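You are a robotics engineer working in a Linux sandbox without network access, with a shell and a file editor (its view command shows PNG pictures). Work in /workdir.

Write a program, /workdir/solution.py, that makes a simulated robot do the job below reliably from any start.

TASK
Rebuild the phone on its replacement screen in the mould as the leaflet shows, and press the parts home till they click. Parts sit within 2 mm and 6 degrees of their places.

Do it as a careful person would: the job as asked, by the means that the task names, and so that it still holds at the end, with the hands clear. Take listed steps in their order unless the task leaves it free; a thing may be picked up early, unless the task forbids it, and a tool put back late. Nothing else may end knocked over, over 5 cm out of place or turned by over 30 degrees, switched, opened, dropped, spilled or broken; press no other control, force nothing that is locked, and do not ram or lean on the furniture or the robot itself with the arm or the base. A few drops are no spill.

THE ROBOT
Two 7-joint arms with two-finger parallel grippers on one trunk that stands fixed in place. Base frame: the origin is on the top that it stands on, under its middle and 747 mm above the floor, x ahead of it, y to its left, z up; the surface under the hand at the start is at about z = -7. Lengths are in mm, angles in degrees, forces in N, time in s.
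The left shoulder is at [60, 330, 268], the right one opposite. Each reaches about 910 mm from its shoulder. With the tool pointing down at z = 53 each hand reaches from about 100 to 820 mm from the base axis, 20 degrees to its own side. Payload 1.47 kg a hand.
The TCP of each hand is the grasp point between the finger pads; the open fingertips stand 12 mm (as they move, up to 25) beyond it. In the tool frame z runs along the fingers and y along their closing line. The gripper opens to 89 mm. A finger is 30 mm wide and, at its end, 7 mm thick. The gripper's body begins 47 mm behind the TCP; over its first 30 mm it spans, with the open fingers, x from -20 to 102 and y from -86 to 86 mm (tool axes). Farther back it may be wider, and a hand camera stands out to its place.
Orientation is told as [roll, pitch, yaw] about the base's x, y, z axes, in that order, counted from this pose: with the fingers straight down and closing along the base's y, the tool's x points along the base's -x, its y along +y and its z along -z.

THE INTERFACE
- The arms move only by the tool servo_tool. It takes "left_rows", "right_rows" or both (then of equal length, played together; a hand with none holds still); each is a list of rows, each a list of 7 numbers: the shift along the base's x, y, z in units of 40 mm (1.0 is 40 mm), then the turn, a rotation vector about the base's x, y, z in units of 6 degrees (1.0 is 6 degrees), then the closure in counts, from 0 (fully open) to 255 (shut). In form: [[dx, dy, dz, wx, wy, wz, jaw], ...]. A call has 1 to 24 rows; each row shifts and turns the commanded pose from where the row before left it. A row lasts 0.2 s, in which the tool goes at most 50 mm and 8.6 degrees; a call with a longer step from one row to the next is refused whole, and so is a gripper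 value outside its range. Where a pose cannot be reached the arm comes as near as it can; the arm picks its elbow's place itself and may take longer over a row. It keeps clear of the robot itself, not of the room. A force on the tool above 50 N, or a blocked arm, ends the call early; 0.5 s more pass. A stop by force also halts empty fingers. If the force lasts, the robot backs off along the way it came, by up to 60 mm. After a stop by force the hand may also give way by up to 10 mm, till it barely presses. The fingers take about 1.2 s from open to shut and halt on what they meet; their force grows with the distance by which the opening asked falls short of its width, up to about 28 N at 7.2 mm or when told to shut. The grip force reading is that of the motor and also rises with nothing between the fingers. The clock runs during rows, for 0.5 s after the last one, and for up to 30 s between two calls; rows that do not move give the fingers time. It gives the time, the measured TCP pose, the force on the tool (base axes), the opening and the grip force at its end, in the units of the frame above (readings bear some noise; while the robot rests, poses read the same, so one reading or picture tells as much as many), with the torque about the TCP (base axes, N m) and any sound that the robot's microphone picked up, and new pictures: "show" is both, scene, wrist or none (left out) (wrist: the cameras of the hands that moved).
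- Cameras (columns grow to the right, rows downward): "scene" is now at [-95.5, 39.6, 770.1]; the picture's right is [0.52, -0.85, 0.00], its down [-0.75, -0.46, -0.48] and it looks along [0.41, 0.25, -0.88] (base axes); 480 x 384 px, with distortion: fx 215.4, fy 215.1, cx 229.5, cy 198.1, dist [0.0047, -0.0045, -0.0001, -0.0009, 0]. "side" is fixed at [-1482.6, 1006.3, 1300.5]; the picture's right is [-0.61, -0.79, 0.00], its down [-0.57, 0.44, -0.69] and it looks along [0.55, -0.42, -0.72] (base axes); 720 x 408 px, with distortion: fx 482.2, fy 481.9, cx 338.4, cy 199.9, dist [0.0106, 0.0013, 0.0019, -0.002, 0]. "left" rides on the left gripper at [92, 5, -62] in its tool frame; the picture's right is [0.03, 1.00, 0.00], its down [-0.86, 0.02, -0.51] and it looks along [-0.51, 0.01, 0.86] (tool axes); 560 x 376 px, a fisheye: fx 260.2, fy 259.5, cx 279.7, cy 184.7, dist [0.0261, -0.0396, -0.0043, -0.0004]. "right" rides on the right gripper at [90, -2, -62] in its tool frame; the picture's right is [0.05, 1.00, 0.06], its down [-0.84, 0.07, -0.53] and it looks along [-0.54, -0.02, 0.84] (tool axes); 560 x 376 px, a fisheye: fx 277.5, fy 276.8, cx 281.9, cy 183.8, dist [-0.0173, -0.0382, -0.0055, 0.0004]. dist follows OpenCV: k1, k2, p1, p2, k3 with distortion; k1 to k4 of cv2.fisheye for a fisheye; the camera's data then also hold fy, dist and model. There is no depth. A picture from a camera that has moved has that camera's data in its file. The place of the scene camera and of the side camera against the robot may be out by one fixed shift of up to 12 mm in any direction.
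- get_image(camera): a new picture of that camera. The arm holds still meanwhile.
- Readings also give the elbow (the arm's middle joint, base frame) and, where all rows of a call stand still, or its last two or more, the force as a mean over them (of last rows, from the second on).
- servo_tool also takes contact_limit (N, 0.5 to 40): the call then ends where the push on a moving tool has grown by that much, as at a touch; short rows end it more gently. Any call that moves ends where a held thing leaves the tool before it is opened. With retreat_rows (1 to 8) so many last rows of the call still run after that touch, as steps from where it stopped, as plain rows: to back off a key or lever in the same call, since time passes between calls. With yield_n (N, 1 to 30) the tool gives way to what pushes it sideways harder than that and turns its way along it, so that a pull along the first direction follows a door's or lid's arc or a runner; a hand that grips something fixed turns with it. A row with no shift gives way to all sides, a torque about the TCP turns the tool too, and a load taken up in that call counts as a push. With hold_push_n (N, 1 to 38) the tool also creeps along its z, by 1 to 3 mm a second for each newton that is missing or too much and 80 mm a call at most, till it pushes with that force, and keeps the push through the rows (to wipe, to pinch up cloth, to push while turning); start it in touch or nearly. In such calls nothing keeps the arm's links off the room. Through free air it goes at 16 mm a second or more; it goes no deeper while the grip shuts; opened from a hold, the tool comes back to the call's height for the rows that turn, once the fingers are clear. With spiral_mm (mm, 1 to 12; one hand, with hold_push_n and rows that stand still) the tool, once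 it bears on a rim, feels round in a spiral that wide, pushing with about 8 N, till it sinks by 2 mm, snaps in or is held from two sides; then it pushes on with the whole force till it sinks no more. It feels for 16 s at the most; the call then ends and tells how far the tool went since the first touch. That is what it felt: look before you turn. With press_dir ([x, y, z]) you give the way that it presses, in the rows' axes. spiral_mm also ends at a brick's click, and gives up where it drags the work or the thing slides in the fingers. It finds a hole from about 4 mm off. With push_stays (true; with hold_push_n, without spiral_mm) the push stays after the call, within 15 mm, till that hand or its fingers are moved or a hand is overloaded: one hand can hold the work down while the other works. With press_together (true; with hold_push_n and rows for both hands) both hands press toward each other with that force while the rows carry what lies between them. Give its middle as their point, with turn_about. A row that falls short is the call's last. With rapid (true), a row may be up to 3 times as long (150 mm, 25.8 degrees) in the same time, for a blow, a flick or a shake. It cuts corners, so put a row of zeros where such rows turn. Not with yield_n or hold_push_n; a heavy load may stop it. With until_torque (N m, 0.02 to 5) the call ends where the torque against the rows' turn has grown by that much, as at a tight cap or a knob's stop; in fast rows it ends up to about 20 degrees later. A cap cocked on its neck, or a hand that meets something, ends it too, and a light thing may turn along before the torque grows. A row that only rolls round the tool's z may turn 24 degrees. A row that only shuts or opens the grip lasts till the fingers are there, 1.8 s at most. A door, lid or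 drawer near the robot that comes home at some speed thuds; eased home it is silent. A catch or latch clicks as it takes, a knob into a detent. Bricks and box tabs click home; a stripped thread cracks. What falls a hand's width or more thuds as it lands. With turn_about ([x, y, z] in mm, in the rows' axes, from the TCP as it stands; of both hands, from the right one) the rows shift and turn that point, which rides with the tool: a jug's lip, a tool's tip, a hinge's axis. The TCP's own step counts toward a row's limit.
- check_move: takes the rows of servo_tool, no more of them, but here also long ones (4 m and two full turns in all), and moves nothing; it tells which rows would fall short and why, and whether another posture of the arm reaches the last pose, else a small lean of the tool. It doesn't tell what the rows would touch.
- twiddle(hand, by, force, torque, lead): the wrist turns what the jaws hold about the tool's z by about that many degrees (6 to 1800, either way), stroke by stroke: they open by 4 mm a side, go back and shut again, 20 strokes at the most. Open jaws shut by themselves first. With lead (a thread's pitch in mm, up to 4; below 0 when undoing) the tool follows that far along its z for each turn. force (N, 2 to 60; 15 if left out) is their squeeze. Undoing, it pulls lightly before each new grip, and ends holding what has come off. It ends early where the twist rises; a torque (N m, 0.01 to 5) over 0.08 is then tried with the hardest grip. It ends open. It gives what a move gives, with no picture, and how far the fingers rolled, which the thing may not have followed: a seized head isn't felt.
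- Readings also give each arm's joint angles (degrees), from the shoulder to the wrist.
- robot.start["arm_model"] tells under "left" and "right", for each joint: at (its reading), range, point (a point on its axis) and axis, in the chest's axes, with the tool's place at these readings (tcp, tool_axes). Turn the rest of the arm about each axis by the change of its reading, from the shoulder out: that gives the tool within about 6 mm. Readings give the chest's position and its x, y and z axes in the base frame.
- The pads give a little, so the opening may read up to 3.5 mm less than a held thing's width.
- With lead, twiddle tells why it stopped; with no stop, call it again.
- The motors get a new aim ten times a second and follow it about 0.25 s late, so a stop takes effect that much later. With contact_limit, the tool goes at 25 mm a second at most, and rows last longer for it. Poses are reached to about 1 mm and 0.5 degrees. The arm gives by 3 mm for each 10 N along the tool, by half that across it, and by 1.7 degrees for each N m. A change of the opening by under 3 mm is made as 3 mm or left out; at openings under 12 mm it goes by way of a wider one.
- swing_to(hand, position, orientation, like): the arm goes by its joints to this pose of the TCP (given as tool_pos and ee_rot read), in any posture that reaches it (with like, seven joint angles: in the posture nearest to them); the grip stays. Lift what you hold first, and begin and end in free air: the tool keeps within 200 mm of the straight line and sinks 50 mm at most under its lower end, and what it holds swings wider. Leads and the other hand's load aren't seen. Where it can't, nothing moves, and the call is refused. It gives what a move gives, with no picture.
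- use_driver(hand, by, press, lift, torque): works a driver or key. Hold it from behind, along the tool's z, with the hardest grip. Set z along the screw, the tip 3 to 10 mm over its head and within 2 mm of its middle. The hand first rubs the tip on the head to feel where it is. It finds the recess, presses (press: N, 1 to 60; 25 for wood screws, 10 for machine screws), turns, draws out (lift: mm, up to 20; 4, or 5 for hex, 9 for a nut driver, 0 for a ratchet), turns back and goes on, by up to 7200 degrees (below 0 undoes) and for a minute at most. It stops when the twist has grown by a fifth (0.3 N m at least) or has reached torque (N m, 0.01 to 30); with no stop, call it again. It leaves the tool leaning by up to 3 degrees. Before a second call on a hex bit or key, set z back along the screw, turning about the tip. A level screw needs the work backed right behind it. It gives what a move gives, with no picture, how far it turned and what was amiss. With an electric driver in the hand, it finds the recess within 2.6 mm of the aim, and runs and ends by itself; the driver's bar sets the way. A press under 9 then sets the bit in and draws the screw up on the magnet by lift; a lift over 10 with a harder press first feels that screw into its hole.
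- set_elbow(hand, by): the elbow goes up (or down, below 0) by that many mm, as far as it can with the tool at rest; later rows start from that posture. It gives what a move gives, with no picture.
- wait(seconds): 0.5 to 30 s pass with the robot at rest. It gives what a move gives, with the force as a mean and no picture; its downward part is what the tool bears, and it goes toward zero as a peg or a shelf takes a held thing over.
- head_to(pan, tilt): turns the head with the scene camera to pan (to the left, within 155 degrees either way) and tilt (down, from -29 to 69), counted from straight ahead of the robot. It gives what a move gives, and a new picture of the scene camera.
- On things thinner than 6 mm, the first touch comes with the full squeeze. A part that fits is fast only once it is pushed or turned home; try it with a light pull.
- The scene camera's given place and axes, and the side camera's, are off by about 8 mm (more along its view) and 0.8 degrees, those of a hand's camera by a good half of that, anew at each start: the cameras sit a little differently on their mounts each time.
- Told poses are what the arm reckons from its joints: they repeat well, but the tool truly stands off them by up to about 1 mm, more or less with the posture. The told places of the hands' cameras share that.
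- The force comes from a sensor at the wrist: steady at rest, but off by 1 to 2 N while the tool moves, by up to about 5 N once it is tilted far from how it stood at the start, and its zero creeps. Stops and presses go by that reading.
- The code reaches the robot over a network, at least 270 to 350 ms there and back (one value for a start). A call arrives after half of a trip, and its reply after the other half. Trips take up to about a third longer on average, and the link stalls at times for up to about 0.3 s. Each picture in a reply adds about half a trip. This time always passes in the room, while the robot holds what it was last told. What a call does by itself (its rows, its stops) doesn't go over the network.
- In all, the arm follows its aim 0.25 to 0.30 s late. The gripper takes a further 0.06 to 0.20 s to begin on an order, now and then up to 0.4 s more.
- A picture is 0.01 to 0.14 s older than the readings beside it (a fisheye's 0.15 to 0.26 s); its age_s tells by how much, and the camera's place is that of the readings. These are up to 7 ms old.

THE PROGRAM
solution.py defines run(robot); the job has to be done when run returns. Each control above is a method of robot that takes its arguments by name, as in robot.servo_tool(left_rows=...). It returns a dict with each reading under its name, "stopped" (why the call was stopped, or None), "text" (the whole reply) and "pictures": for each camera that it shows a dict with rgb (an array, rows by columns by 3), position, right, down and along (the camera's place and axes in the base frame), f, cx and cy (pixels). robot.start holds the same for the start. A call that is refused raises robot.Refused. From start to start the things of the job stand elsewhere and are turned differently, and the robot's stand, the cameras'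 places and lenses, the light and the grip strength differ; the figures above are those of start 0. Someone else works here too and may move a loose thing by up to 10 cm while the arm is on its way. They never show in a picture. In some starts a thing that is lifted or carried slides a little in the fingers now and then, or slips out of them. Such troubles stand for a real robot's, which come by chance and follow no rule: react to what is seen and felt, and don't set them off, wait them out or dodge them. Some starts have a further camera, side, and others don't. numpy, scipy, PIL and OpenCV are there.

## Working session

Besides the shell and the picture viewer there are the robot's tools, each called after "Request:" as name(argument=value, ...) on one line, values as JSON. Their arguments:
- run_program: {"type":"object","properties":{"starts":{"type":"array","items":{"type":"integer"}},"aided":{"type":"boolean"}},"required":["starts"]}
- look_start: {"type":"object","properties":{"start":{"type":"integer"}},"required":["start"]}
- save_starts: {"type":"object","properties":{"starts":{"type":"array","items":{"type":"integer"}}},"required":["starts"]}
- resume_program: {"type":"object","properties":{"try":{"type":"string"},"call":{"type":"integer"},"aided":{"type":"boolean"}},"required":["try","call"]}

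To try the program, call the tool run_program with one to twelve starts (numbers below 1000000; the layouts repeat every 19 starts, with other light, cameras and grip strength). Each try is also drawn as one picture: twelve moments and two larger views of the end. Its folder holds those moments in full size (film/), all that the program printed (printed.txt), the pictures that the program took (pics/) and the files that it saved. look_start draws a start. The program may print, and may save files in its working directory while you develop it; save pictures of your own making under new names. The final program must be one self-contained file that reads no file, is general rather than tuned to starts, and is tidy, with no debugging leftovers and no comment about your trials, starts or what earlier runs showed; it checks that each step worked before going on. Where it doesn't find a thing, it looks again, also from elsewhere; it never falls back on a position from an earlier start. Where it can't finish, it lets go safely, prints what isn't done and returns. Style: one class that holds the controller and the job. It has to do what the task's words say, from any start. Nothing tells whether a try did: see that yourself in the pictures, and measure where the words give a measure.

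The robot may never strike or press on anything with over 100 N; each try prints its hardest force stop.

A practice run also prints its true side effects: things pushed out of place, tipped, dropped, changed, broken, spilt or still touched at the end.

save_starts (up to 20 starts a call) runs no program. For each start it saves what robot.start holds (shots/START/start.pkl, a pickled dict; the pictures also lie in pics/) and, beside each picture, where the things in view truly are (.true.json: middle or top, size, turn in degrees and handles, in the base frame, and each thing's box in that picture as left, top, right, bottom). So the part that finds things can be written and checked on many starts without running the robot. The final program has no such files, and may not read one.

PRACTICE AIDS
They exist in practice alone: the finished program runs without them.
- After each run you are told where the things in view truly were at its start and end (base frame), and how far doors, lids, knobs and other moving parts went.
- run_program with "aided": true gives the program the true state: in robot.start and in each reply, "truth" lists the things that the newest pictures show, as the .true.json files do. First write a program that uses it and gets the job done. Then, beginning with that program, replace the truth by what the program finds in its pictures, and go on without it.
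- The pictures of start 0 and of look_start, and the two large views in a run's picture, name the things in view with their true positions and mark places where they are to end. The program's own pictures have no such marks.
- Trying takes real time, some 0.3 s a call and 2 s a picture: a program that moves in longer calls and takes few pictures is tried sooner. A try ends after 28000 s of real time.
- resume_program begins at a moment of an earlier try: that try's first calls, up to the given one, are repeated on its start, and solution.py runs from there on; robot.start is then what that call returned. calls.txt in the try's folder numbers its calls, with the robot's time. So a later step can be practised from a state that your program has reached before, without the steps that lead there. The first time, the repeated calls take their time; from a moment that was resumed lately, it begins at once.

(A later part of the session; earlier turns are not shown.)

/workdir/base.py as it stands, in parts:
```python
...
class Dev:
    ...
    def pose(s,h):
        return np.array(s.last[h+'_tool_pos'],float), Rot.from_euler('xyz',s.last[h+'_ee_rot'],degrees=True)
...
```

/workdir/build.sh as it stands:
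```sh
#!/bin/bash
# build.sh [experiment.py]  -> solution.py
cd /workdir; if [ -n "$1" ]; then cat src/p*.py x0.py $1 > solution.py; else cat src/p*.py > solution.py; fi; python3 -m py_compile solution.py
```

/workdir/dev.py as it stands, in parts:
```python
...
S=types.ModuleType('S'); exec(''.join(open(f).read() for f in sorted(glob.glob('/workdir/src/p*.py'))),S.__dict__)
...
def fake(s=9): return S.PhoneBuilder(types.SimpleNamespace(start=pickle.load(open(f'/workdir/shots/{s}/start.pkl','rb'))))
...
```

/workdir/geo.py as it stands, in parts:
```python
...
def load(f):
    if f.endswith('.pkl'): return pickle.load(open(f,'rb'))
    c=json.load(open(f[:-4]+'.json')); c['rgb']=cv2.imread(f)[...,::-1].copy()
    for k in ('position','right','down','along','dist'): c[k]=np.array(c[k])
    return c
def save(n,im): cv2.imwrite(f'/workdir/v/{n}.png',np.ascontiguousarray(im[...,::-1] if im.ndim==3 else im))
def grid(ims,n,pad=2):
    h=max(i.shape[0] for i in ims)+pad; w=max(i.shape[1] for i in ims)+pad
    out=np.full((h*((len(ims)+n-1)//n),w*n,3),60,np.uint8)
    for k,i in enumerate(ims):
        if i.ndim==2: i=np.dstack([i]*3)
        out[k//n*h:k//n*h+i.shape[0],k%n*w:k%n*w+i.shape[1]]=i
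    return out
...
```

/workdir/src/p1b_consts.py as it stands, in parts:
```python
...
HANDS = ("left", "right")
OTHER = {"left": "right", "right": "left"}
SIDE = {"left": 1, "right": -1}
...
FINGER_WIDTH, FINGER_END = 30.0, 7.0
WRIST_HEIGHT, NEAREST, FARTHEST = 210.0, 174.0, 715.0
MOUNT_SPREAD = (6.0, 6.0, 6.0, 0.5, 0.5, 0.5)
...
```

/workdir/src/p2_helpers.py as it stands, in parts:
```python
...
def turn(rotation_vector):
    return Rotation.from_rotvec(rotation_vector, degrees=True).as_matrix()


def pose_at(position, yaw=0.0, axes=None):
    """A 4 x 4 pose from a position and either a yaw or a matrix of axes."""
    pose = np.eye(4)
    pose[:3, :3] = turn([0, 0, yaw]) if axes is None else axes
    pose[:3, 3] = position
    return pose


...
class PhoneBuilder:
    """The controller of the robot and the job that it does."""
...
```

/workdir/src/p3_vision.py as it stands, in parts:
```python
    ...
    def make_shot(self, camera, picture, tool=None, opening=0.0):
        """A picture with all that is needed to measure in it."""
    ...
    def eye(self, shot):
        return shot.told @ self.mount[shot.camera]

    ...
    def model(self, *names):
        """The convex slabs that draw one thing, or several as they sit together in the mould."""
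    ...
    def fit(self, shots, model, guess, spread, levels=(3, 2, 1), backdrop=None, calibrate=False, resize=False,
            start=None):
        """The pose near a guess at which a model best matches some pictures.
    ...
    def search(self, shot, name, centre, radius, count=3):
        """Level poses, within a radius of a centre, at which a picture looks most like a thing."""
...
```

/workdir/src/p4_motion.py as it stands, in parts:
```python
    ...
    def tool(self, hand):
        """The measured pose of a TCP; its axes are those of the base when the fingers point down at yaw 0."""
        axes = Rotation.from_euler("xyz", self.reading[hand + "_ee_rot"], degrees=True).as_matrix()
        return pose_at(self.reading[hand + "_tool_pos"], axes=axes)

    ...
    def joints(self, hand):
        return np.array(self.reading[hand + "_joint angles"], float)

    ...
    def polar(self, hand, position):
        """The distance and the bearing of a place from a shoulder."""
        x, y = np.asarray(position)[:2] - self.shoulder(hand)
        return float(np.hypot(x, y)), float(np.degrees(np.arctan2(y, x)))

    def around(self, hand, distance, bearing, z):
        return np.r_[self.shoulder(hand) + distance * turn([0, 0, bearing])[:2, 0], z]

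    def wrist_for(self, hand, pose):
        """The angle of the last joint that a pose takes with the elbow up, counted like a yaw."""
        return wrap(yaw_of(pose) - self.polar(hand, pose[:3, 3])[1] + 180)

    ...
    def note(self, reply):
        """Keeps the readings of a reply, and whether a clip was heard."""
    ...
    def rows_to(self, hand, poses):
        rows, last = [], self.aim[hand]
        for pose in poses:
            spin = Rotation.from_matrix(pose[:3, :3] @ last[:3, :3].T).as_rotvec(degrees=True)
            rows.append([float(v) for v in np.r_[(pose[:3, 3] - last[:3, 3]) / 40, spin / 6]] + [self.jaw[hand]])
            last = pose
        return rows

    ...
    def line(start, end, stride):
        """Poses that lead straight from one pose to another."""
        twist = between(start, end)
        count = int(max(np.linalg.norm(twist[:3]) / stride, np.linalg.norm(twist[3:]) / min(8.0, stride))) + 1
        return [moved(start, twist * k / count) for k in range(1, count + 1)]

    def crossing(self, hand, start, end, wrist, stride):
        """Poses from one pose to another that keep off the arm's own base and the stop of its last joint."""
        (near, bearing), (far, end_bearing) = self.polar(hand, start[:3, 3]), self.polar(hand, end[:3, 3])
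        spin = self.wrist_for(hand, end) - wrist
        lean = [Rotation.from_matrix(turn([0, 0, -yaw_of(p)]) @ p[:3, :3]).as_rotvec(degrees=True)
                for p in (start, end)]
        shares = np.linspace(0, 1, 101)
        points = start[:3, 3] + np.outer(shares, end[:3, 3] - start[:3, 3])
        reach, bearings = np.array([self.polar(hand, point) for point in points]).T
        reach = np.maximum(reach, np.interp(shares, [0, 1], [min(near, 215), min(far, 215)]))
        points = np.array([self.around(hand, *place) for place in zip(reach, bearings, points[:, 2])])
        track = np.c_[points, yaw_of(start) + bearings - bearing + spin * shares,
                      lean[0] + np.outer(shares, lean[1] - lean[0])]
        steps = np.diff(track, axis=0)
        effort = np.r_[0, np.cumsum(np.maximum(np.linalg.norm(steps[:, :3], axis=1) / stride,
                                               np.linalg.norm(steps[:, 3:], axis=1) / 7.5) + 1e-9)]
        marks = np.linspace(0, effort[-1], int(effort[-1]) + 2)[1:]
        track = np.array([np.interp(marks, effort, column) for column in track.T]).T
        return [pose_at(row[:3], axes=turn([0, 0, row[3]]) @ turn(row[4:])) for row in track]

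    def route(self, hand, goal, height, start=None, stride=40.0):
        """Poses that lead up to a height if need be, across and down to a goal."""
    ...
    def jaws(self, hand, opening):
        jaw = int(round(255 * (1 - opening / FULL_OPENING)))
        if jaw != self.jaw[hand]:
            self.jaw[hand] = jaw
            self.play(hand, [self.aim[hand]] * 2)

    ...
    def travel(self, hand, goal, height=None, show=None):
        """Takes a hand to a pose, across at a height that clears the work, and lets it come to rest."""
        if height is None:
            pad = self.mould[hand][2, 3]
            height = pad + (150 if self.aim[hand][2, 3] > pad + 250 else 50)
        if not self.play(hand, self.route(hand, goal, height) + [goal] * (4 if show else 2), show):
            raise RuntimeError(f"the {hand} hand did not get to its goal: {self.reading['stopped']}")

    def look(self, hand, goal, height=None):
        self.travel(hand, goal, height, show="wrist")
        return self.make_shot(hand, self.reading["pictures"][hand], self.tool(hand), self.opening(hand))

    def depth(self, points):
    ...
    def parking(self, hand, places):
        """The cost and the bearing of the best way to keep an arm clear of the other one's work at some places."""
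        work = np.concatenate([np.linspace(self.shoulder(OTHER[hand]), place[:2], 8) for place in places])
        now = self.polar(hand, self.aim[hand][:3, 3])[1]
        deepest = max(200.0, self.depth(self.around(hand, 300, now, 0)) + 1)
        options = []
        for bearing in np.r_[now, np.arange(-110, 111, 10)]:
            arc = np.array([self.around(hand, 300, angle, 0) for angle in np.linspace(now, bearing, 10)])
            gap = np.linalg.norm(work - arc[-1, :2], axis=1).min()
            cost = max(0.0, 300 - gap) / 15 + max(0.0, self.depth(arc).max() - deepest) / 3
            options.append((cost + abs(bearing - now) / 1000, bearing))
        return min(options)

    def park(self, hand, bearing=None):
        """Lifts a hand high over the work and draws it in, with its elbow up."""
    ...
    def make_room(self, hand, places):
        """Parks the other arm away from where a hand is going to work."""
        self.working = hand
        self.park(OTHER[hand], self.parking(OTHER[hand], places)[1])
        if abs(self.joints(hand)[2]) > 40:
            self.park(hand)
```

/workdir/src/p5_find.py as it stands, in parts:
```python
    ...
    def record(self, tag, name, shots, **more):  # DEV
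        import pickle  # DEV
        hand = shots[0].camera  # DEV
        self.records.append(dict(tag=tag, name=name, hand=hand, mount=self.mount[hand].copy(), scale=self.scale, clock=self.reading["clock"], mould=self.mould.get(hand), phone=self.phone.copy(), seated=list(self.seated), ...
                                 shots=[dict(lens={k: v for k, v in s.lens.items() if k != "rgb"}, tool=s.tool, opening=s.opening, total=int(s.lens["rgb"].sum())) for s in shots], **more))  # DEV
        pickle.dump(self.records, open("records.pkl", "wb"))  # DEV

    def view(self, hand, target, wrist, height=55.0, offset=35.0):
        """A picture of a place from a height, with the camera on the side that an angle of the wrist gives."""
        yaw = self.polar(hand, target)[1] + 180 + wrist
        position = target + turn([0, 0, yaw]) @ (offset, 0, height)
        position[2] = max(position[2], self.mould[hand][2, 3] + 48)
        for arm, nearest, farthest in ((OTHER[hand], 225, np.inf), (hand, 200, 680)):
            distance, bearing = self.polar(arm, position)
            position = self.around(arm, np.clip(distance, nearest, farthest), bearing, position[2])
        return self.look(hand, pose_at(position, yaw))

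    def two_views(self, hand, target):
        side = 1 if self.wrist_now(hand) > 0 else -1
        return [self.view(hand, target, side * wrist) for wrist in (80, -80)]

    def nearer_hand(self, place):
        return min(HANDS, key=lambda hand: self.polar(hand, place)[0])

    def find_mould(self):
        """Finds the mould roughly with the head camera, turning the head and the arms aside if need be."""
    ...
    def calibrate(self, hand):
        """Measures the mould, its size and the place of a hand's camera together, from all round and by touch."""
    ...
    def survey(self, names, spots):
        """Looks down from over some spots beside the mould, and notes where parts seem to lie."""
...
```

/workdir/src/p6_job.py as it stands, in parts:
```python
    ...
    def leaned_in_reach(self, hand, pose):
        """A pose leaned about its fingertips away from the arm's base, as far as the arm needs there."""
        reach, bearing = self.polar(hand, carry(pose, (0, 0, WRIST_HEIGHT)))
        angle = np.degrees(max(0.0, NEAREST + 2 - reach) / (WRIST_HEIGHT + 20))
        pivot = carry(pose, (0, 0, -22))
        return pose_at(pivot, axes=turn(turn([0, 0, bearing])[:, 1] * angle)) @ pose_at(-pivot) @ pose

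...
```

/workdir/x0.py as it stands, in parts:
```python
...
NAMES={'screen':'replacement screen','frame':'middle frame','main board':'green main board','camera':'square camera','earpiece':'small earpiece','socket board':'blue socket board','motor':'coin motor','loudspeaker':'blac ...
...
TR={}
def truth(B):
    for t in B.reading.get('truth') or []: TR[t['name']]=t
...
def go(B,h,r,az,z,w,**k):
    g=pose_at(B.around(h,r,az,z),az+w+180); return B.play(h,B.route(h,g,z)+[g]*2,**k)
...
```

```bash
cd /workdir && sed -n '/== earpiece/,$p' runs/025_start9/printed.txt | sed -E 's/row ([0-9]+)(, [0-9]+)+/row \1../; s/hand would fall short//; s/the arm would meet//' | cut -c1-170 | head -24; echo ...; sed -n '/== motor/,$p' runs/025_start9/printed.txt | sed -E 's/row ([0-9]+)(, [0-9]+)+/row \1../; s/hand would fall short//; s/the arm would meet//' | cut -c1-170 | head -8;  sed -n '/== battery/,$p' runs/025_start9/printed.txt | grep -v "no way" | grep -v "short by 3[78]" | grep -v "goal: None"| cut -c1-250; grep survey runs/025_start9/printed.txt
```

```text
== earpiece 595.9
 locate earpiece right [0.86] off guess [ 0.3 -0.5 -0.7 -0.  -0.   4.6] z -6.96
  no way (0, 180, 180, -8, 0, 3.4, 3.0) 17 right : row 1.. (row 1:  the robot's body; short by 3.0 mm and 4.0 degrees; another posture of the arm reac
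  no way (0, 0, 0, -8, 0, 3.4, 3.0) 18 right : row 1.. (row 1:  the robot's body; short by 3.0 mm and 4.0 degrees; another posture of the arm 
  no way (1, 0, 0, 0, 4, 5.7, 3.0) 21 right : row 2.. (row 2:  the robot's body; short by 8.0 mm and 24.0 degrees; another posture o
  no way (0, 0, 0, -8, 4, 3.4, 3.0) 18 right : row 1.. (row 1:  the robot's body; short by 4.0 mm and 5.0 degrees; another posture of the arm 
  no way (0, 180, 180, -8, 4, 4.5, 3.0) 17 right : row 1.. (row 1:  the robot's body; short by 4.0 mm and 5.0 degrees; another posture of the arm reac
  no way (1, 0, 180, 0, -4, 6.2, 3.0) 15 right : row 1.. (row 1:  the robot's body; short by 16.0 mm and 5.0 degrees; another posture of the arm reaches the last pose)
  no way (1, 0, 0, 4, 4, 4.3, 3.0) 21 right : row 2.. (row 2:  the robot's body; short by 7.0 mm and 24.0 degrees; another posture o
  no way (1, 180, 0, 0, -4, 5.7, 3.0) 17 right : row 1.. (row 1:  the robot's body; short by 16.0 mm and 5.0 degrees; another posture of the arm rea
  no way (1, 180, 180, 0, 4, 6.2, 3.0) 20 right : row 2.. (row 2:  the robot's body; short by 8.0 mm and 24.0 degrees; another posture of th
  no way (1, 0, 180, 4, -4, 6.3, 3.0) 15 right : row 1.. (row 1:  the robot's body; short by 17.0 mm and 4.0 degrees; another posture of the arm reaches the last pose)
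  no way (1, 180, 0, 4, -4, 5.0, 3.0) 17 right : row 1.. (row 1:  the robot's body; short by 17.0 mm and 4.0 degrees; another posture of the arm rea
  no way (1, 180, 180, 4, 4, 6.4, 3.0) 20 right : row 2.. (row 2:  the robot's body; short by 7.0 mm and 24.0 degrees; another posture of th
Trying again: the right hand cannot take the earpiece to its seat.
 locate earpiece left [0.86] off guess [ 0.2 -0.1  0.4  0.   0.  -0.8] z -7.12
  no way (0, 0, 0, 4, 0, 3.2, 3.0) 22 left : row 7.. (row 7:  the other arm; short by 3.0 mm and 7.0 degrees; another posture of the arm reaches the last pose)
  no way (0, 180, 0, -4, 0, 3.2, 3.0) 16 left : row 3.. (row 3:  the other arm; short by 22.0 mm and 6.0 degrees; another posture of the arm reaches the last pose)
  no way (0, 0, 180, -4, 0, 3.6, 3.0) 15 left : row 3 (row 3:  the other arm; short by 20.0 mm and 6.0 degrees; another posture of the arm reaches the last pose)
  no way (0, 180, 180, 4, 0, 3.6, 3.0) 20 left : row 7.. (row 7:  the other arm; short by 3.0 mm and 7.0 degrees; another posture of the arm reaches the last pose)
  no way (0, 180, 180, 4, 4, 4.1, 3.0) 20 left : row 8.. (row 8:  the other arm; short by 8.0 mm and 22.0 degrees; another posture of the arm reaches the last pose)
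  no way (0, 0, 0, 4, 4, 4.3, 3.0) 22 left : row 8.. (row 8:  the other arm; short by 8.0 mm and 22.0 degrees; another posture of the arm reaches the last pose)
  no way (0, 180, 0, -4, 4, 4.1, 3.0) 16 left : row 3.. (row 3:  the other arm; short by 20.0 mm and 6.0 degrees; another posture of the arm reaches the last pose)
  no way (0, 0, 180, -4, 4, 4.3, 3.0) 15 left : row 3 (row 3:  the other arm; short by 20.0 mm and 6.0 degrees; another posture of the arm reaches the last pose)
...
== motor 701.6
 locate motor right [0.89] off guess [ 0.1  0.  -1.4  0.  -0.   1.7] z -7.68
  no way (0, 180, 330, 0, -4, 3.9, 3.0) 19 right : row 2.. (row 2:  the robot's body; short by 7.0 mm and 25.0 degrees; another posture of the ar
  no way (0, 180, 300, 0, -4, 3.9, 3.0) 17 right : row 1.. (row 1:  the robot's body; short by 1.0 mm and 3.0 degrees; another posture of the arm reac
  no way (0, 0, 60, -8, 0, 4.2, 3.0) 20 right : row 1.. (row 1:  the robot's body; short by 3.0 mm and 4.0 degrees; another posture of the arm reaches the last pose)
  no way (0, 0, 90, -8, 0, 4.2, 3.0) 21 right : row 2.. (row 2:  the robot's body; short by 9.0 mm and 17.0 degrees; another posture o
  no way (0, 0, 330, 0, 4, 3.9, 3.0) 17 right : row 1.. (row 1:  the robot's body; short by 12.0 mm and 5.0 degrees; another posture of the arm rea
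  no way (0, 180, 0, 0, -4, 3.9, 3.0) 19 right : row 2.. (row 2:  the robot's body; short by 7.0 mm and 31.0 degrees; another posture of the ar
== battery 831.8
     | 833.1 left hand out of reach, approached as far as the arm can: row 1 (row 1: the arm would meet the robot's body; short by 40.0 mm and 5.0 degrees)
     | 834.2 left hand out of reach, approached as far as the arm can: row 1 (row 1: the arm would meet the robot's body; short by 40.0 mm and 5.0 degrees)
     | 835.3 left hand out of reach, approached as far as the arm can: row 1 (row 1: the arm would meet the robot's body; short by 40.0 mm and 5.0 degrees)
     | 836.4 left hand out of reach, approached as far as the arm can: row 1 (row 1: the arm would meet the robot's body; short by 40.0 mm and 5.0 degrees)
     | 837.5 left hand out of reach, approached as far as the arm can: row 1 (row 1: the arm would meet the robot's body; short by 40.0 mm and 5.0 degrees)
     | 838.7 left hand out of reach, approached as far as the arm can: row 1 (row 1: the arm would meet the robot's body; short by 40.0 mm and 5.0 degrees)
     | 839.8 left hand out of reach, approached as far as the arm can: row 1 (row 1: the arm would meet the robot's body; short by 40.0 mm and 5.0 degrees)
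     | 840.9 left hand out of reach, approached as far as the arm can: row 1 (row 1: the arm would meet the robot's body; short by 40.0 mm and 5.0 degrees)
     | 842.0 left hand out of reach, approached as far as the arm can: row 1 (row 1: the arm would meet the robot's body; short by 40.0 mm and 5.0 degrees)
!!!!! NOT SEATED battery
== shield 842.0
 locate shield right [0.78, 0.04] off guess [-0.3  0.1 -0.8 -0.  -0.  -0. ] z -7.04
  way right (0, 180, 0, 0, 0, 3.6, 0.0) 1.8 r 246 369
  last look 0.91 1.0 [ 0.52 -0.08  0.14] grip False [-1.42  0.08 -0.83] 17.8 18.0 [-0.3  0.4  0.5]
   mould unlike 0.53
  held 0.85 0.88 [-0.21 -0.29  0.31 -0.    0.    0.4 ] phone [-0.07  0.07  0.08] put 3 False [ 0.25 -0.09 -1.02] fall 4.8
 locate shield right [0.81, 0.15] off guess [ 0.3  0.2  1.   0.  -0.  -0.2] z 7.45
  offset [ 0.12 -0.09  2.06 -0.01 -0.   -0.21] phone [-0.    0.25  0.13]
  touch 4.25      | 933.1 heard: snap
pressed [-2. -0. 13.] [0.34 0.35 2.85] True
 locate shield right [0.84, 0.22] off guess [-0.4 -0.1 -1.2 -0.  -0.   0.1] z 6.27
  offset [-0.3  -0.12  0.89 -0.01 -0.01 -0.15] phone [-0.    0.28  0.15]
== cover 946.1
 locate cover right [0.38, 0.37, 0.48, 0.31, 0.19, 0.43] off guess [  -3.4  -95.    -7.4   -0.    -0.  -176.6] z -13.14
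survey {'cover': (0.55, 218, -267, -92)}
survey {'cover': (0.83, 250, 343, 34)}
 locate cover left [0.69, 0.2, 0.18, 0.77, 0.36] off guess [-1.6  0.8 -3.   0.  -0.  -0.3] z -9.48
  way left (2, 0, 0, 0, 4, 0.0, 0) 6.5 r 205 420
  last look 0.73 1.0 [0.17 0.28 0.01] grip False [0.03 0.09 0.49] 55.9 56.0 [-0.6 -0.1  0.5]
  held 0.71 0.98 [-0.17  0.19 -0.61  0.   -0.   -0.34] phone [0.25 0.31 0.16] put 0 True [0.68 0.36 3.83] fall 0.0
 locate cover left [0.75, 0.46, 0.75, 0.7, 0.16, 0.13] off guess [-0.3  0.4 -0.2  0.  -0.  -0.2] z 6.1
  offset [-0.13  0.33  0.8  -0.   -0.   -0.32] phone [0.25 0.31 0.16]
  touch 6.05      | 1142.6 heard: snap
pressed [-2.  0. 15.] [-0.2   0.77  4.45] True
 locate cover left [0.76, 0.48] off guess [ 0.1 -0.1 -1.1  0.   0.   0.1] z 5.04
  offset [-0.07  0.51 -0.25 -0.   -0.   -0.01] phone [ 0.32 -0.03 -0.07]
END 1162.6 ['screen', 'frame', 'main board', 'camera', 'earpiece', 'socket board', 'motor', 'loudspeaker', 'battery', 'shield', 'cover']
survey {'frame': (0.93, 310, 269, -134), 'main board': (0.85, 312, -303, -95), 'camera': (0.86, 151, -388, 0), 'earpiece': (0.89, 219, -326, 94), 'motor': (0.91, 217, -382, 0), 'loudspeaker': (0.97, 229, -203, -89), 'shield': (0.96, 309, -350, -93), 'cover': (0.67, 215, -337, -93), 'screen': (0.92, 356, 188, 37), 'battery': (0.92, 319, -216, 86), 'socket board': (0.82, 221, -269, 83)}
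survey {'cover': (0.55, 218, -267, -92)}
survey {'cover': (0.83, 250, 343, 34)}
```

View /workdir/runs/025_start9/film.png

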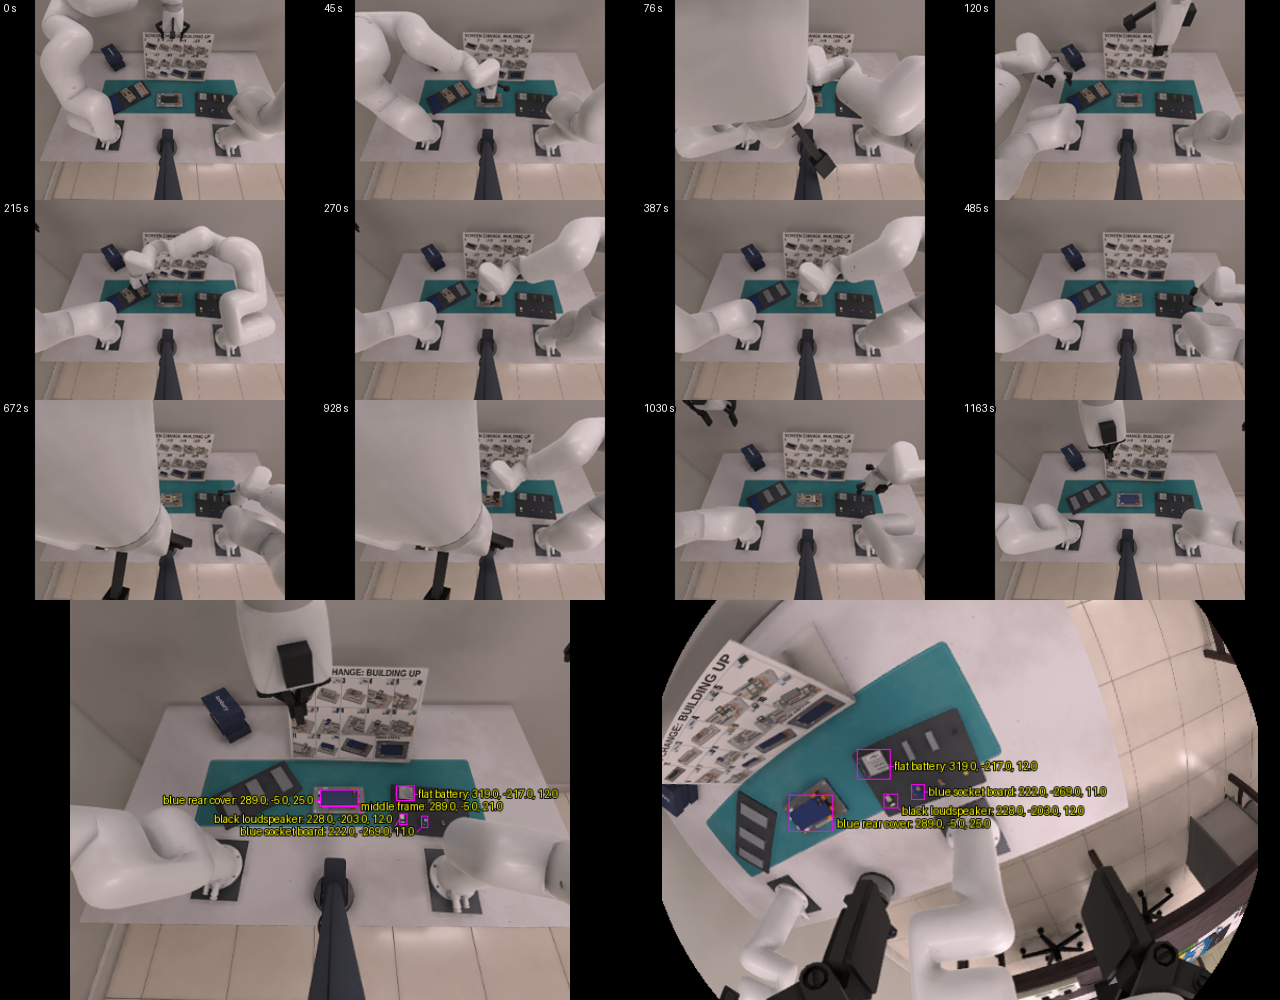

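```bash
cd /workdir
cat > e.py <<'E'
def run(robot):
    B=PhoneBuilder(robot)
    for h in HANDS: B.park(h)
    h='right'; B.park('left',30)
    def P(r,az,z,w): return pose_at(B.around(h,r,az,z),az+w+180)
    def chk(poses,tag):
        t=robot.check_move(**{h+'_rows':B.rows_to(h,poses)})['text']
        print(tag,len(poses),re.sub(r'row (\d+)(, \d+)+',r'row \1..',t.split('\n')[0])[10:130])
    go(B,h,300,0,200,0); go(B,h,300,0,65,0); print(B.joints(h))
    for w in (80,-80):
        go(B,h,200,0,65,w); print(w,B.joints(h),B.reading[h+'_elbow'])
        for w2 in (-150,-110,0,110,150):
            R=B.route(h,P(200,0,65,w2),0); chk(R[::len(R)//8+1],f'to{w2}')
        for z in (65,35):
          for r in (180,172):
            R=B.route(h,P(r,0,z,0),0); chk(R[::2]+R[-1:],f'r{r} z{z}')
    go(B,h,200,-45,65,80); print(B.joints(h),B.reading[h+'_elbow'])
    go(B,h,200,-45,65,-80); print(B.joints(h),B.reading[h+'_elbow'])
    for k in range(3):
      for w in (80,-80):
        go(B,h,200,-w/8,65,w); print(B.joints(h),B.reading[h+'_elbow'])
E
./build.sh e.py
```

```text
(no output)
```

Request:
run_program(starts=[9], aided=true)

```text
start 9: the program ran to its end; ended at 78 s after 36 calls; force stops 0; side effects: none; picture: runs/026_start9/film.png
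truly, at the start (base frame, mm): replacement screen middle [357.0, 187.0, 11.0], turned 38.0 degrees; small earpiece middle [220.0, -326.0, 12.0], turned -82.0 degrees; coin motor middle [217.0, -382.0, 12.0], turned -84.0 degrees; middle frame middle [310.0, 268.0, 12.0], turned -134.0 degrees; green main board middle [313.0, -304.0, 11.0], turned -95.0 degrees; square camera middle [304.0, -399.0, 13.0], turned -93.0 degrees; blue socket board middle [222.0, -269.0, 11.0], turned 85.0 degrees; black loudspeaker middle [228.0, -203.0, 12.0], turned -89.0 degrees; flat battery middle [319.0, -217.0, 12.0], turned 86.0 degrees; steel shield middle [309.0, -351.0, 11.0], turned -94.0 degrees; blue rear cover middle [248.0, 343.0, 9.0], turned 34.0 degrees; leaflet middle [544.0, -41.0, 128.0], turned -90.0 degrees
truly, at the end (base frame, mm): replacement screen middle [357.0, 187.0, 11.0], turned 38.0 degrees; small earpiece middle [220.0, -326.0, 12.0], turned -82.0 degrees; coin motor middle [217.0, -382.0, 12.0], turned -84.0 degrees; middle frame middle [310.0, 268.0, 12.0], turned -134.0 degrees; green main board middle [313.0, -304.0, 11.0], turned -95.0 degrees; square camera middle [304.0, -399.0, 13.0], turned -93.0 degrees; blue socket board middle [222.0, -269.0, 11.0], turned 85.0 degrees; black loudspeaker middle [228.0, -203.0, 12.0], turned -89.0 degrees; flat battery middle [319.0, -217.0, 12.0], turned 86.0 degrees; steel shield middle [309.0, -351.0, 11.0], turned -94.0 degrees; blue rear cover middle [248.0, 343.0, 9.0], turned 34.0 degrees; component rest middle [266.0, -295.0, 3.0], turned -93.0 degrees; leaflet middle [544.0, -41.0, 128.0], turned -90.0 degrees
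[ -5.8 -14.1   6.3 162.9   2.8  31.2  -2. ]
80 [ 10.8 -43.7 -17.8 181.1 -18.3  42.6 -68.7] [-100.0, -377.1, 514.1]
to-150 8 is in reach
to-110 7 is in reach
to0 6 is in reach
to110 5 is in reach
to150 5 is in reach
r180 z65 7 is in reach
r172 z65 7 is in reach
r180 z35 7 is in reach
r172 z35 7 is in reach
-80 [  9.5 -43.2 -16.  181.1 -16.3  42.2  89.8] [-99.0, -371.1, 515.9]
to-150 5 is in reach
to-110 5 is in reach
to0 6 is in reach
to110 7 is in reach
to150 8 is in reach
r180 z65 7 is in reach
r172 z65 7 is in reach
r180 z35 7 is in reach
r172 z35 7 is in reach
[ -6.  -58.9 -57.3 177.2 -55.8  60.5 -43.8] [-179.0, -348.9, 444.0]
[-27.4 -44.9 -28.3 180.3 -28.6  44.7  97.8] [-106.0, -272.0, 507.9]
[ 23.7 -54.7 -51.1 178.4 -50.4  55.5 -47.7] [-125.1, -456.1, 464.0]
[ 21.6 -43.6 -19.3 180.9 -19.5  42.8  92.1] [-87.9, -407.1, 515.2]
[ 26.7 -57.9 -55.3 177.9 -54.1  58.9 -45.4] [-128.1, -473.0, 449.0]
[ 21.3 -44.  -19.3 181.1 -19.3  43.   91.6] [-90.0, -407.1, 513.0]
[ 27.  -57.6 -55.4 177.9 -54.3  58.8 -44.9] [-127.1, -474.1, 450.0]
[ 21.7 -44.  -19.7 181.1 -19.9  42.9  92. ] [-90.0, -408.0, 512.9]
```

```bash
cd /workdir && cat > e.py <<'E'
def run(robot):
    B=PhoneBuilder(robot); B.note=lambda r:setattr(B,'reading',r) or r
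    for h in HANDS: B.park(h)
    h='right'; B.park('left',30)
    def P(r,az,z,w): return pose_at(B.around(h,r,az,z),az+w+180)
    def chk(poses,tag):
        t=robot.check_move(**{h+'_rows':B.rows_to(h,poses)})['text']
        print(tag,len(poses),re.sub(r'row (\d+)(, \d+)+',r'row \1..',t.split('\n')[0])[10:110],end=' | ')
    go(B,h,300,0,200,0); go(B,h,300,0,65,0)
    for r in (400,300,260,235,215,200):
        o=[]
        for w in (-80,80,-80,80):
            go(B,h,r,-w/8,65,w); o.append(B.joints(h)[2:4].round().tolist())
        print(r,o)
    for k in range(2):
        for jaw in (0,200):
            B.jaw[h]=jaw
            for r in (200,175):
                R=B.route(h,P(r,0,55,0),0); chk(R[::2]+R[-1:],f'r{r} j{jaw}')
        B.jaw[h]=0
        print(); B.note(robot.set_elbow(hand=h,by=200)); print(B.joints(h))
    go(B,h,200,0,65,80); print(B.joints(h)); print(go(B,h,200,0,65,0),B.joints(h))
E
./build.sh e.py; python3 - <<'E'
import pickle,numpy as np
R=pickle.load(open('/workdir/runs/025_start9/records.pkl','rb'))
for r in R:
    if r['name']=='earpiece':
        for s in r['shots']: print(r['hand'],s['tool'][:3,3].round(),np.degrees(np.arctan2(s['tool'][1,0],s['tool'][0,0])).round(),s['opening'])
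        break
E
```

```text
right [ 254. -280.   64.] 102.0 0.0
right [ 257. -368.   64.] -99.0 0.0
```

Request:
run_program(starts=[9], aided=true)

```text
start 9: the program ran to its end; ended at 149 s after 43 calls; force stops 0; side effects: none; picture: runs/027_start9/film.png
truly, at the start (base frame, mm): replacement screen middle [357.0, 187.0, 11.0], turned 38.0 degrees; small earpiece middle [220.0, -326.0, 12.0], turned -82.0 degrees; coin motor middle [217.0, -382.0, 12.0], turned -84.0 degrees; middle frame middle [310.0, 268.0, 12.0], turned -134.0 degrees; green main board middle [313.0, -304.0, 11.0], turned -95.0 degrees; square camera middle [304.0, -399.0, 13.0], turned -93.0 degrees; blue socket board middle [222.0, -269.0, 11.0], turned 85.0 degrees; black loudspeaker middle [228.0, -203.0, 12.0], turned -89.0 degrees; flat battery middle [319.0, -217.0, 12.0], turned 86.0 degrees; steel shield middle [309.0, -351.0, 11.0], turned -94.0 degrees; blue rear cover middle [248.0, 343.0, 9.0], turned 34.0 degrees; leaflet middle [544.0, -41.0, 128.0], turned -90.0 degrees
truly, at the end (base frame, mm): replacement screen middle [357.0, 187.0, 11.0], turned 38.0 degrees; small earpiece middle [220.0, -326.0, 12.0], turned -82.0 degrees; coin motor middle [217.0, -382.0, 12.0], turned -84.0 degrees; middle frame middle [310.0, 268.0, 12.0], turned -134.0 degrees; green main board middle [313.0, -304.0, 11.0], turned -95.0 degrees; square camera middle [304.0, -399.0, 13.0], turned -93.0 degrees; blue socket board middle [222.0, -269.0, 11.0], turned 85.0 degrees; black loudspeaker middle [228.0, -203.0, 12.0], turned -89.0 degrees; flat battery middle [319.0, -217.0, 12.0], turned 86.0 degrees; steel shield middle [309.0, -351.0, 11.0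], turned -94.0 degrees; blue rear cover middle [248.0, 343.0, 9.0], turned 34.0 degrees; component rest middle [266.0, -295.0, 3.0], turned -93.0 degrees; leaflet middle [558.0, -40.0, 128.0], turned -87.0 degrees
400 [[16.0, 143.0], [11.0, 143.0], [13.0, 143.0], [8.0, 143.0]]
300 [[32.0, 163.0], [-4.0, 163.0], [32.0, 162.0], [-5.0, 163.0]]
260 [[33.0, 169.0], [-6.0, 170.0], [32.0, 170.0], [-7.0, 170.0]]
235 [[33.0, 174.0], [-7.0, 175.0], [33.0, 174.0], [-8.0, 175.0]]
215 [[32.0, 177.0], [-7.0, 178.0], [33.0, 177.0], [-7.0, 178.0]]
200 [[24.0, 180.0], [15.0, 181.0], [25.0, 180.0], [16.0, 181.0]]
r200 j0 6  would fall short: row 5.. (row 5: the arm would meet the robot's body; short by 7.0 mm and 13.0 deg | r175 j0 6  would fall short: row 2.. (row 2: the arm would meet the robot's body; short by 9.0 mm and 15.0 deg | r200 j200 6  would fall short: row 5.. (row 5: the arm would meet the robot's body; short by 7.0 mm and 13.0 deg | r175 j200 6  would fall short: row 2.. (row 2: the arm would meet the robot's body; short by 9.0 mm and 15.0 deg | 
[-19.3 -42.9  15.6 181.1  15.6  41.8 -89.5]
r200 j0 6  would fall short: row 5.. (row 5: the arm would meet the robot's body; short by 7.0 mm and 13.0 deg | r175 j0 6  would fall short: row 2.. (row 2: the arm would meet the robot's body; short by 9.0 mm and 15.0 deg | r200 j200 6  would fall short: row 5.. (row 5: the arm would meet the robot's body; short by 7.0 mm and 13.0 deg | r175 j200 6  would fall short: row 2.. (row 2: the arm would meet the robot's body; short by 9.0 mm and 15.0 deg | 
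[-19.3 -42.9  15.6 181.1  15.6  41.8 -89.5]
[-11.4 -43.4  18.6 181.   19.   42.5 -92. ]
True [-15.4 -44.1  24.8 180.5  25.   43.7 -15.9]
```

```bash
cd /workdir
cat > e.py <<'E'
def run(robot):
    B=PhoneBuilder(robot); B.note=lambda r:setattr(B,'reading',r) or r
    for h in HANDS: B.park(h)
    for h in HANDS:
      B.park(OTHER[h],-30*SIDE[h]); B.jaws(h,40)
      def P(r,az,z,w,l=0): return pose_at(B.around(h,r,az,z),axes=turn([0,l,0])@turn([0,0,az+w+180]))
      def chk(w):
        o=[]
        for l,rs in ((0,np.linspace(230,150,17)),(10,np.linspace(230,115,24))):
            t=robot.check_move(**{h+'_rows':B.rows_to(h,[P(r,0,55,w,min(l,3*k)) for k,r in enumerate(rs)])})['text']
            m=re.search(r'row (\d+)',t.split('\n')[0]); o.append('%d%s'%(rs[int(m[1])-1],'b' if 'body' in t else 'j' if 'joint' in t else '?') if m else 'ok')
        return '%d:%s'%(B.joints(h)[2],'/'.join(o))
      go(B,h,260,0,200,0); go(B,h,235,0,55,0)
      for w in (60,120,60,0,-60,-120,-60,0):
        go(B,h,235,0,55,w); print(h[0],w,chk(w),end='; ')
      print()
      for w in (60,120,0,-60,-120):
        go(B,h,235,0,55,w); B.note(robot.set_elbow(hand=h,by=200)); print(h[0],w,chk(w),end='; ')
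      print()
E
./build.sh e.py
```

```text
(no output)
```

Request:
run_program(starts=[9], aided=true)

```text
start 9: the program ran to its end; ended at 146 s after 101 calls; force stops 0; side effects: none; picture: runs/028_start9/film.png
truly, at the start (base frame, mm): replacement screen middle [357.0, 187.0, 11.0], turned 38.0 degrees; small earpiece middle [220.0, -326.0, 12.0], turned -82.0 degrees; coin motor middle [217.0, -382.0, 12.0], turned -84.0 degrees; middle frame middle [310.0, 268.0, 12.0], turned -134.0 degrees; green main board middle [313.0, -304.0, 11.0], turned -95.0 degrees; square camera middle [304.0, -399.0, 13.0], turned -93.0 degrees; blue socket board middle [222.0, -269.0, 11.0], turned 85.0 degrees; black loudspeaker middle [228.0, -203.0, 12.0], turned -89.0 degrees; flat battery middle [319.0, -217.0, 12.0], turned 86.0 degrees; steel shield middle [309.0, -351.0, 11.0], turned -94.0 degrees; blue rear cover middle [248.0, 343.0, 9.0], turned 34.0 degrees; leaflet middle [544.0, -41.0, 128.0], turned -90.0 degrees
truly, at the end (base frame, mm): replacement screen middle [357.0, 187.0, 11.0], turned 38.0 degrees; small earpiece middle [220.0, -326.0, 12.0], turned -82.0 degrees; coin motor middle [217.0, -382.0, 12.0], turned -84.0 degrees; middle frame middle [310.0, 268.0, 12.0], turned -134.0 degrees; green main board middle [313.0, -304.0, 11.0], turned -95.0 degrees; square camera middle [304.0, -399.0, 13.0], turned -93.0 degrees; blue socket board middle [222.0, -269.0, 11.0], turned 85.0 degrees; black loudspeaker middle [228.0, -203.0, 12.0], turned -89.0 degrees; flat battery middle [319.0, -217.0, 12.0], turned 86.0 degrees; steel shield middle [309.0, -351.0, 11.0], turned -94.0 degrees; blue rear cover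 middle [248.0, 343.0, 9.0], turned 34.0 degrees; component rest middle [266.0, -295.0, 3.0], turned -93.0 degrees; leaflet middle [544.0, -41.0, 128.0], turned -90.0 degrees
l 60 30:160j/115b; l 120 42:160j/115b; l 60 28:160j/115b; l 0 15:160j/ok; l -60 3:160j/115b; l -120 -10:160j/115b; l -60 2:160j/115b; l 0 16:160j/ok; 
l 60 15:160j/115b; l 120 8:160j/115b; l 0 -17:160j/ok; l -60 -19:160j/115b; l -120 -19:160j/115b; 
r 60 -6:160j/115b; r 120 -18:160j/115b; r 60 -5:160j/115b; r 0 7:160j/ok; r -60 20:160j/115b; r -120 32:160j/115b; r -60 21:160j/115b; r 0 7:160j/ok; 
r 60 -5:160j/115b; r 120 -19:160j/115b; r 0 8:160j/ok; r -60 21:160j/115b; r -120 24:160j/115b;
```

```bash
cd /workdir
cat > rec.py <<'E'
from dev import *
_idx={}
def records(run):
    d=glob.glob(f'/workdir/runs/{run}*')[0]; R=pickle.load(open(d+'/records.pkl','rb'))
    idx={}
    for f in sorted(glob.glob(d+'/pics/*.json')):
        if 'true' not in f: idx.setdefault(tuple(np.round(json.load(open(f))['position'],1)),[]).append(f[:-5]+'.png')
    keys=list(idx); K=np.array(keys)
    for r in R:
        r['dir']=d
        for s in r['shots']:
            dd=np.linalg.norm(K-np.array(s['lens']['position']),axis=1); s['files']=[f for k in np.flatnonzero(dd<0.3) for f in idx[keys[k]]]
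    return R
_B=fake(9)
def restore(r):
    B=_B; h=r['hand']; B.mount[h]=r['mount'].copy(); B.scale=r['scale']; B.mould={k:r['mould'].copy() for k in S.HANDS}; B.phone=r['phone'].copy(); B.seated=list(r['seated']); B.working=h
    shots=[]
    for s in r['shots']:
        for f in s['files']:
            rgb=cv2.imread(f)[...,::-1]
            if int(rgb.sum())==s['total']: break
        else: raise KeyError('picture missing')
        shots.append(B.make_shot(h,dict(s['lens'],rgb=rgb.copy()),s['tool'],s['opening']))
    return B,shots
E
cat > t7.py <<'E'
from rec import *
R=records('025'); print(len(R),len(glob.glob('runs/025*/pics/*.png')))
ims=[]
for r in [r for r in R if r['tag']=='survey'][:4]:
    B,sh=restore(r); ims.append(sh[0].lens['rgb'])
    for n in ('cover','camera'):
        t=time.time(); P=B.search(sh[0],n,r['centre'],170,3); t1=time.time()-t
        print(n,[(round(p.score,2),p.pose[:2,3].round().tolist(),round(B.fit(sh,B.model(n),p.pose,(5,5,.01,.01,.01,10),(2,1)).likeness,2)) for p in P],round(t1,1),round(time.time()-t,1))
save('a',grid(ims,2))
E
python3 t7.py
```

```text
67 125
cover [(0.45, [135.0, 347.0], 0.42), (0.43, [255.0, 422.0], 0.49), (0.42, [349.0, 247.0], 0.25)] 0.3 0.6
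camera [(0.72, [333.0, 275.0], 0.7), (0.71, [316.0, 296.0], 0.77), (0.71, [303.0, 283.0], 0.79)] 0.3 0.3
cover [(0.44, [265.0, 110.0], 0.42), (0.44, [236.0, 137.0], 0.53), (0.44, [222.0, 329.0], 0.33)] 0.3 0.5
camera [(0.51, [333.0, 272.0], 0.64), (0.51, [316.0, 294.0], 0.5), (0.5, [382.0, 193.0], 0.53)] 0.3 0.3
cover [(0.46, [216.0, -333.0], 0.67), (0.44, [220.0, -267.0], 0.49), (0.4, [427.0, -303.0], 0.63)] 0.3 0.4
camera [(0.46, [344.0, -296.0], 0.4), (0.45, [349.0, -197.0], 0.72), (0.44, [349.0, -209.0], 0.84)] 0.2 0.2
cover [(0.48, [142.0, -334.0], 0.5), (0.41, [225.0, -266.0], 0.51), (0.4, [220.0, -318.0], 0.54)] 0.3 0.5
camera [(0.58, [310.0, -312.0], 0.64), (0.46, [155.0, -387.0], 0.86), (0.44, [316.0, -252.0], 0.87)] 0.2 0.2
```

View /workdir/v/a.png

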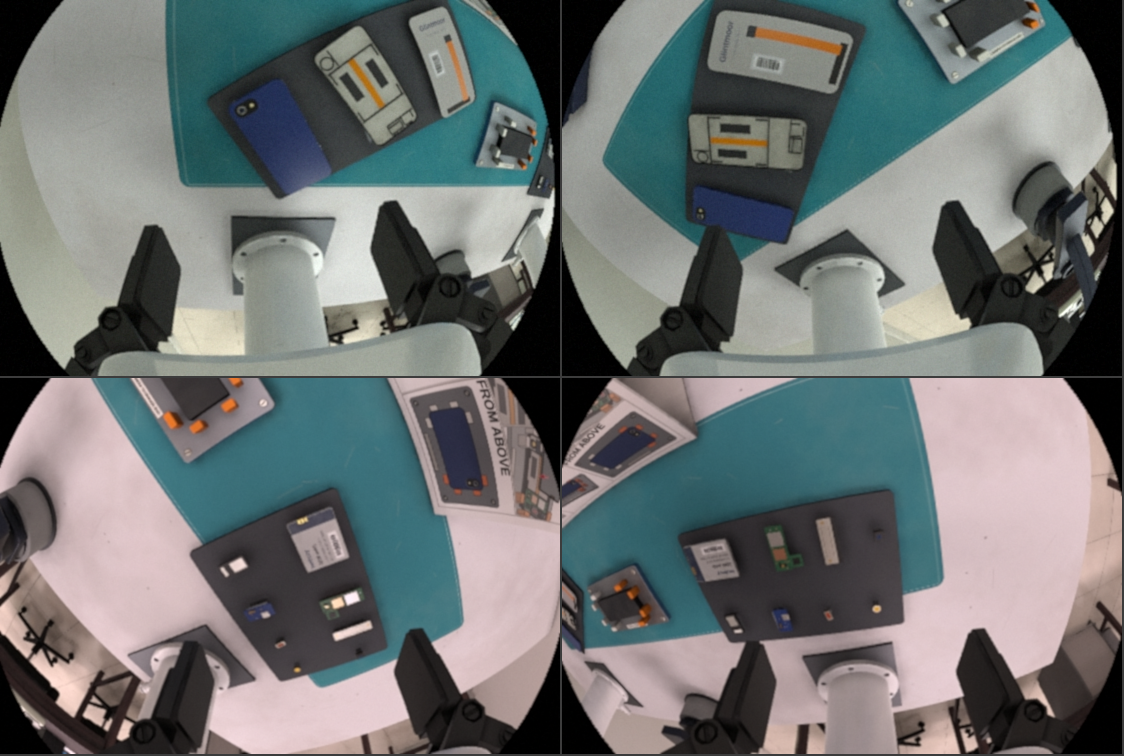

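```bash
cd /workdir && python3 - <<'E'
p='/workdir/src/p4_motion.py'; s=open(p).read()
old=s[s.index("    def crossing("):s.index("        lean = [Rotation")]
s=s.replace(old,'''    def crossing(self, hand, start, end, wrist, stride):
        """Poses from one pose to another; close to its base, where it is cramped, the arm only goes in or out."""
        gates = []
        for pose in (start, end):
            distance, bearing = self.polar(hand, pose[:3, 3])
            gates.append(pose_at(self.around(hand, max(distance, ROOMY), bearing, pose[2, 3]), axes=pose[:3, :3]))
        out = [] if np.allclose(gates[0], start) else self.line(start, gates[0], 12.0)
        back = [] if np.allclose(gates[1], end) else self.line(gates[1], end, 12.0)
        return out + self.arc(hand, *gates, wrist, stride) + back

    def arc(self, hand, start, end, wrist, stride):
        """Poses from one pose to another that keep off the arm's own base and the stop of its last joint."""
        bearing = self.polar(hand, start[:3, 3])[1]
        spin = self.wrist_for(hand, end) - wrist
''')
s=s.replace("        reach = np.maximum(reach, np.interp(shares, [0, 1], [min(near, 215), min(far, 215)]))\n","        reach = np.maximum(reach, ROOMY)\n")
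s=s.replace("np.r_[now, np.arange(-110, 111, 10)]","np.r_[now, SIDE[hand] * np.arange(-60, 111, 10)]")
s=s.replace('''        self.travel(hand, goal, height, show="wrist")
''','''        self.travel(hand, goal, height, show="wrist")
        self.drift.append((hand[0], *(self.tool(hand) - self.aim[hand])[:3, 3].round(1).tolist()))  # DEV
''')
open(p,'w').write(s)
p='/workdir/src/p2_helpers.py'; s=open(p).read(); s+="        self.drift = []  # DEV\n"; open(p,'w').write(s)
p='/workdir/src/p1b_consts.py'; s=open(p).read()
s=s.replace("WRIST_HEIGHT, NEAREST, FARTHEST = 210.0, 174.0, 715.0","WRIST_HEIGHT, NEAREST, ROOMY, FARTHEST = 225.0, 170.0, 215.0, 715.0"); open(p,'w').write(s)
p='/workdir/src/p5_find.py'; s=open(p).read()
s=s.replace("(hand, 200, 680)","(hand, ROOMY, 680)"); open(p,'w').write(s)
p='/workdir/src/p6_job.py'; s=open(p).read()
s=s.replace("/ (WRIST_HEIGHT + 20))","/ (WRIST_HEIGHT + 15))"); open(p,'w').write(s)
E
cat > e.py <<'E'
def run(robot):
    np.set_printoptions(suppress=True, linewidth=200, legacy="1.25")
    B=PhoneBuilder(robot); truth(B)
    for hand in HANDS: B.park(hand)
    B.find_mould()
    for hand in sorted(HANDS, key=lambda hand: abs(B.polar(hand, B.mould[hand][:3, 3])[0] - 450)):
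        B.calibrate(hand); truth(B)
        if np.allclose(B.mount[OTHER[hand]], np.eye(4)): B.mould[OTHER[hand]] = B.mould[hand].copy()
    for x in (-370,-200,200,370): B.survey([],[(x,0)]); truth(B)
    todo=[(B.nearer_hand(TR[t]['centre']),n,TR[t]) for n,t in NAMES.items() if t in TR]
    for h,n,t in sorted(todo,key=lambda a:a[0]!=B.working):
        g=pose_at([*t['centre'][:2],t['foot_top_z'][0]],t['yaw']); B.make_room(h,[g[:3,3]]); B.jaws(h,0)
        B.record('locate',n,B.two_views(h,g[:3,3]),guess=g,pose=g,likeness=0)
    pickle.dump(B.drift,open('drift.pkl','wb')); pickle.dump(TR,open('truth.pkl','wb'))
E
./build.sh e.py
```

```text
(no output)
```

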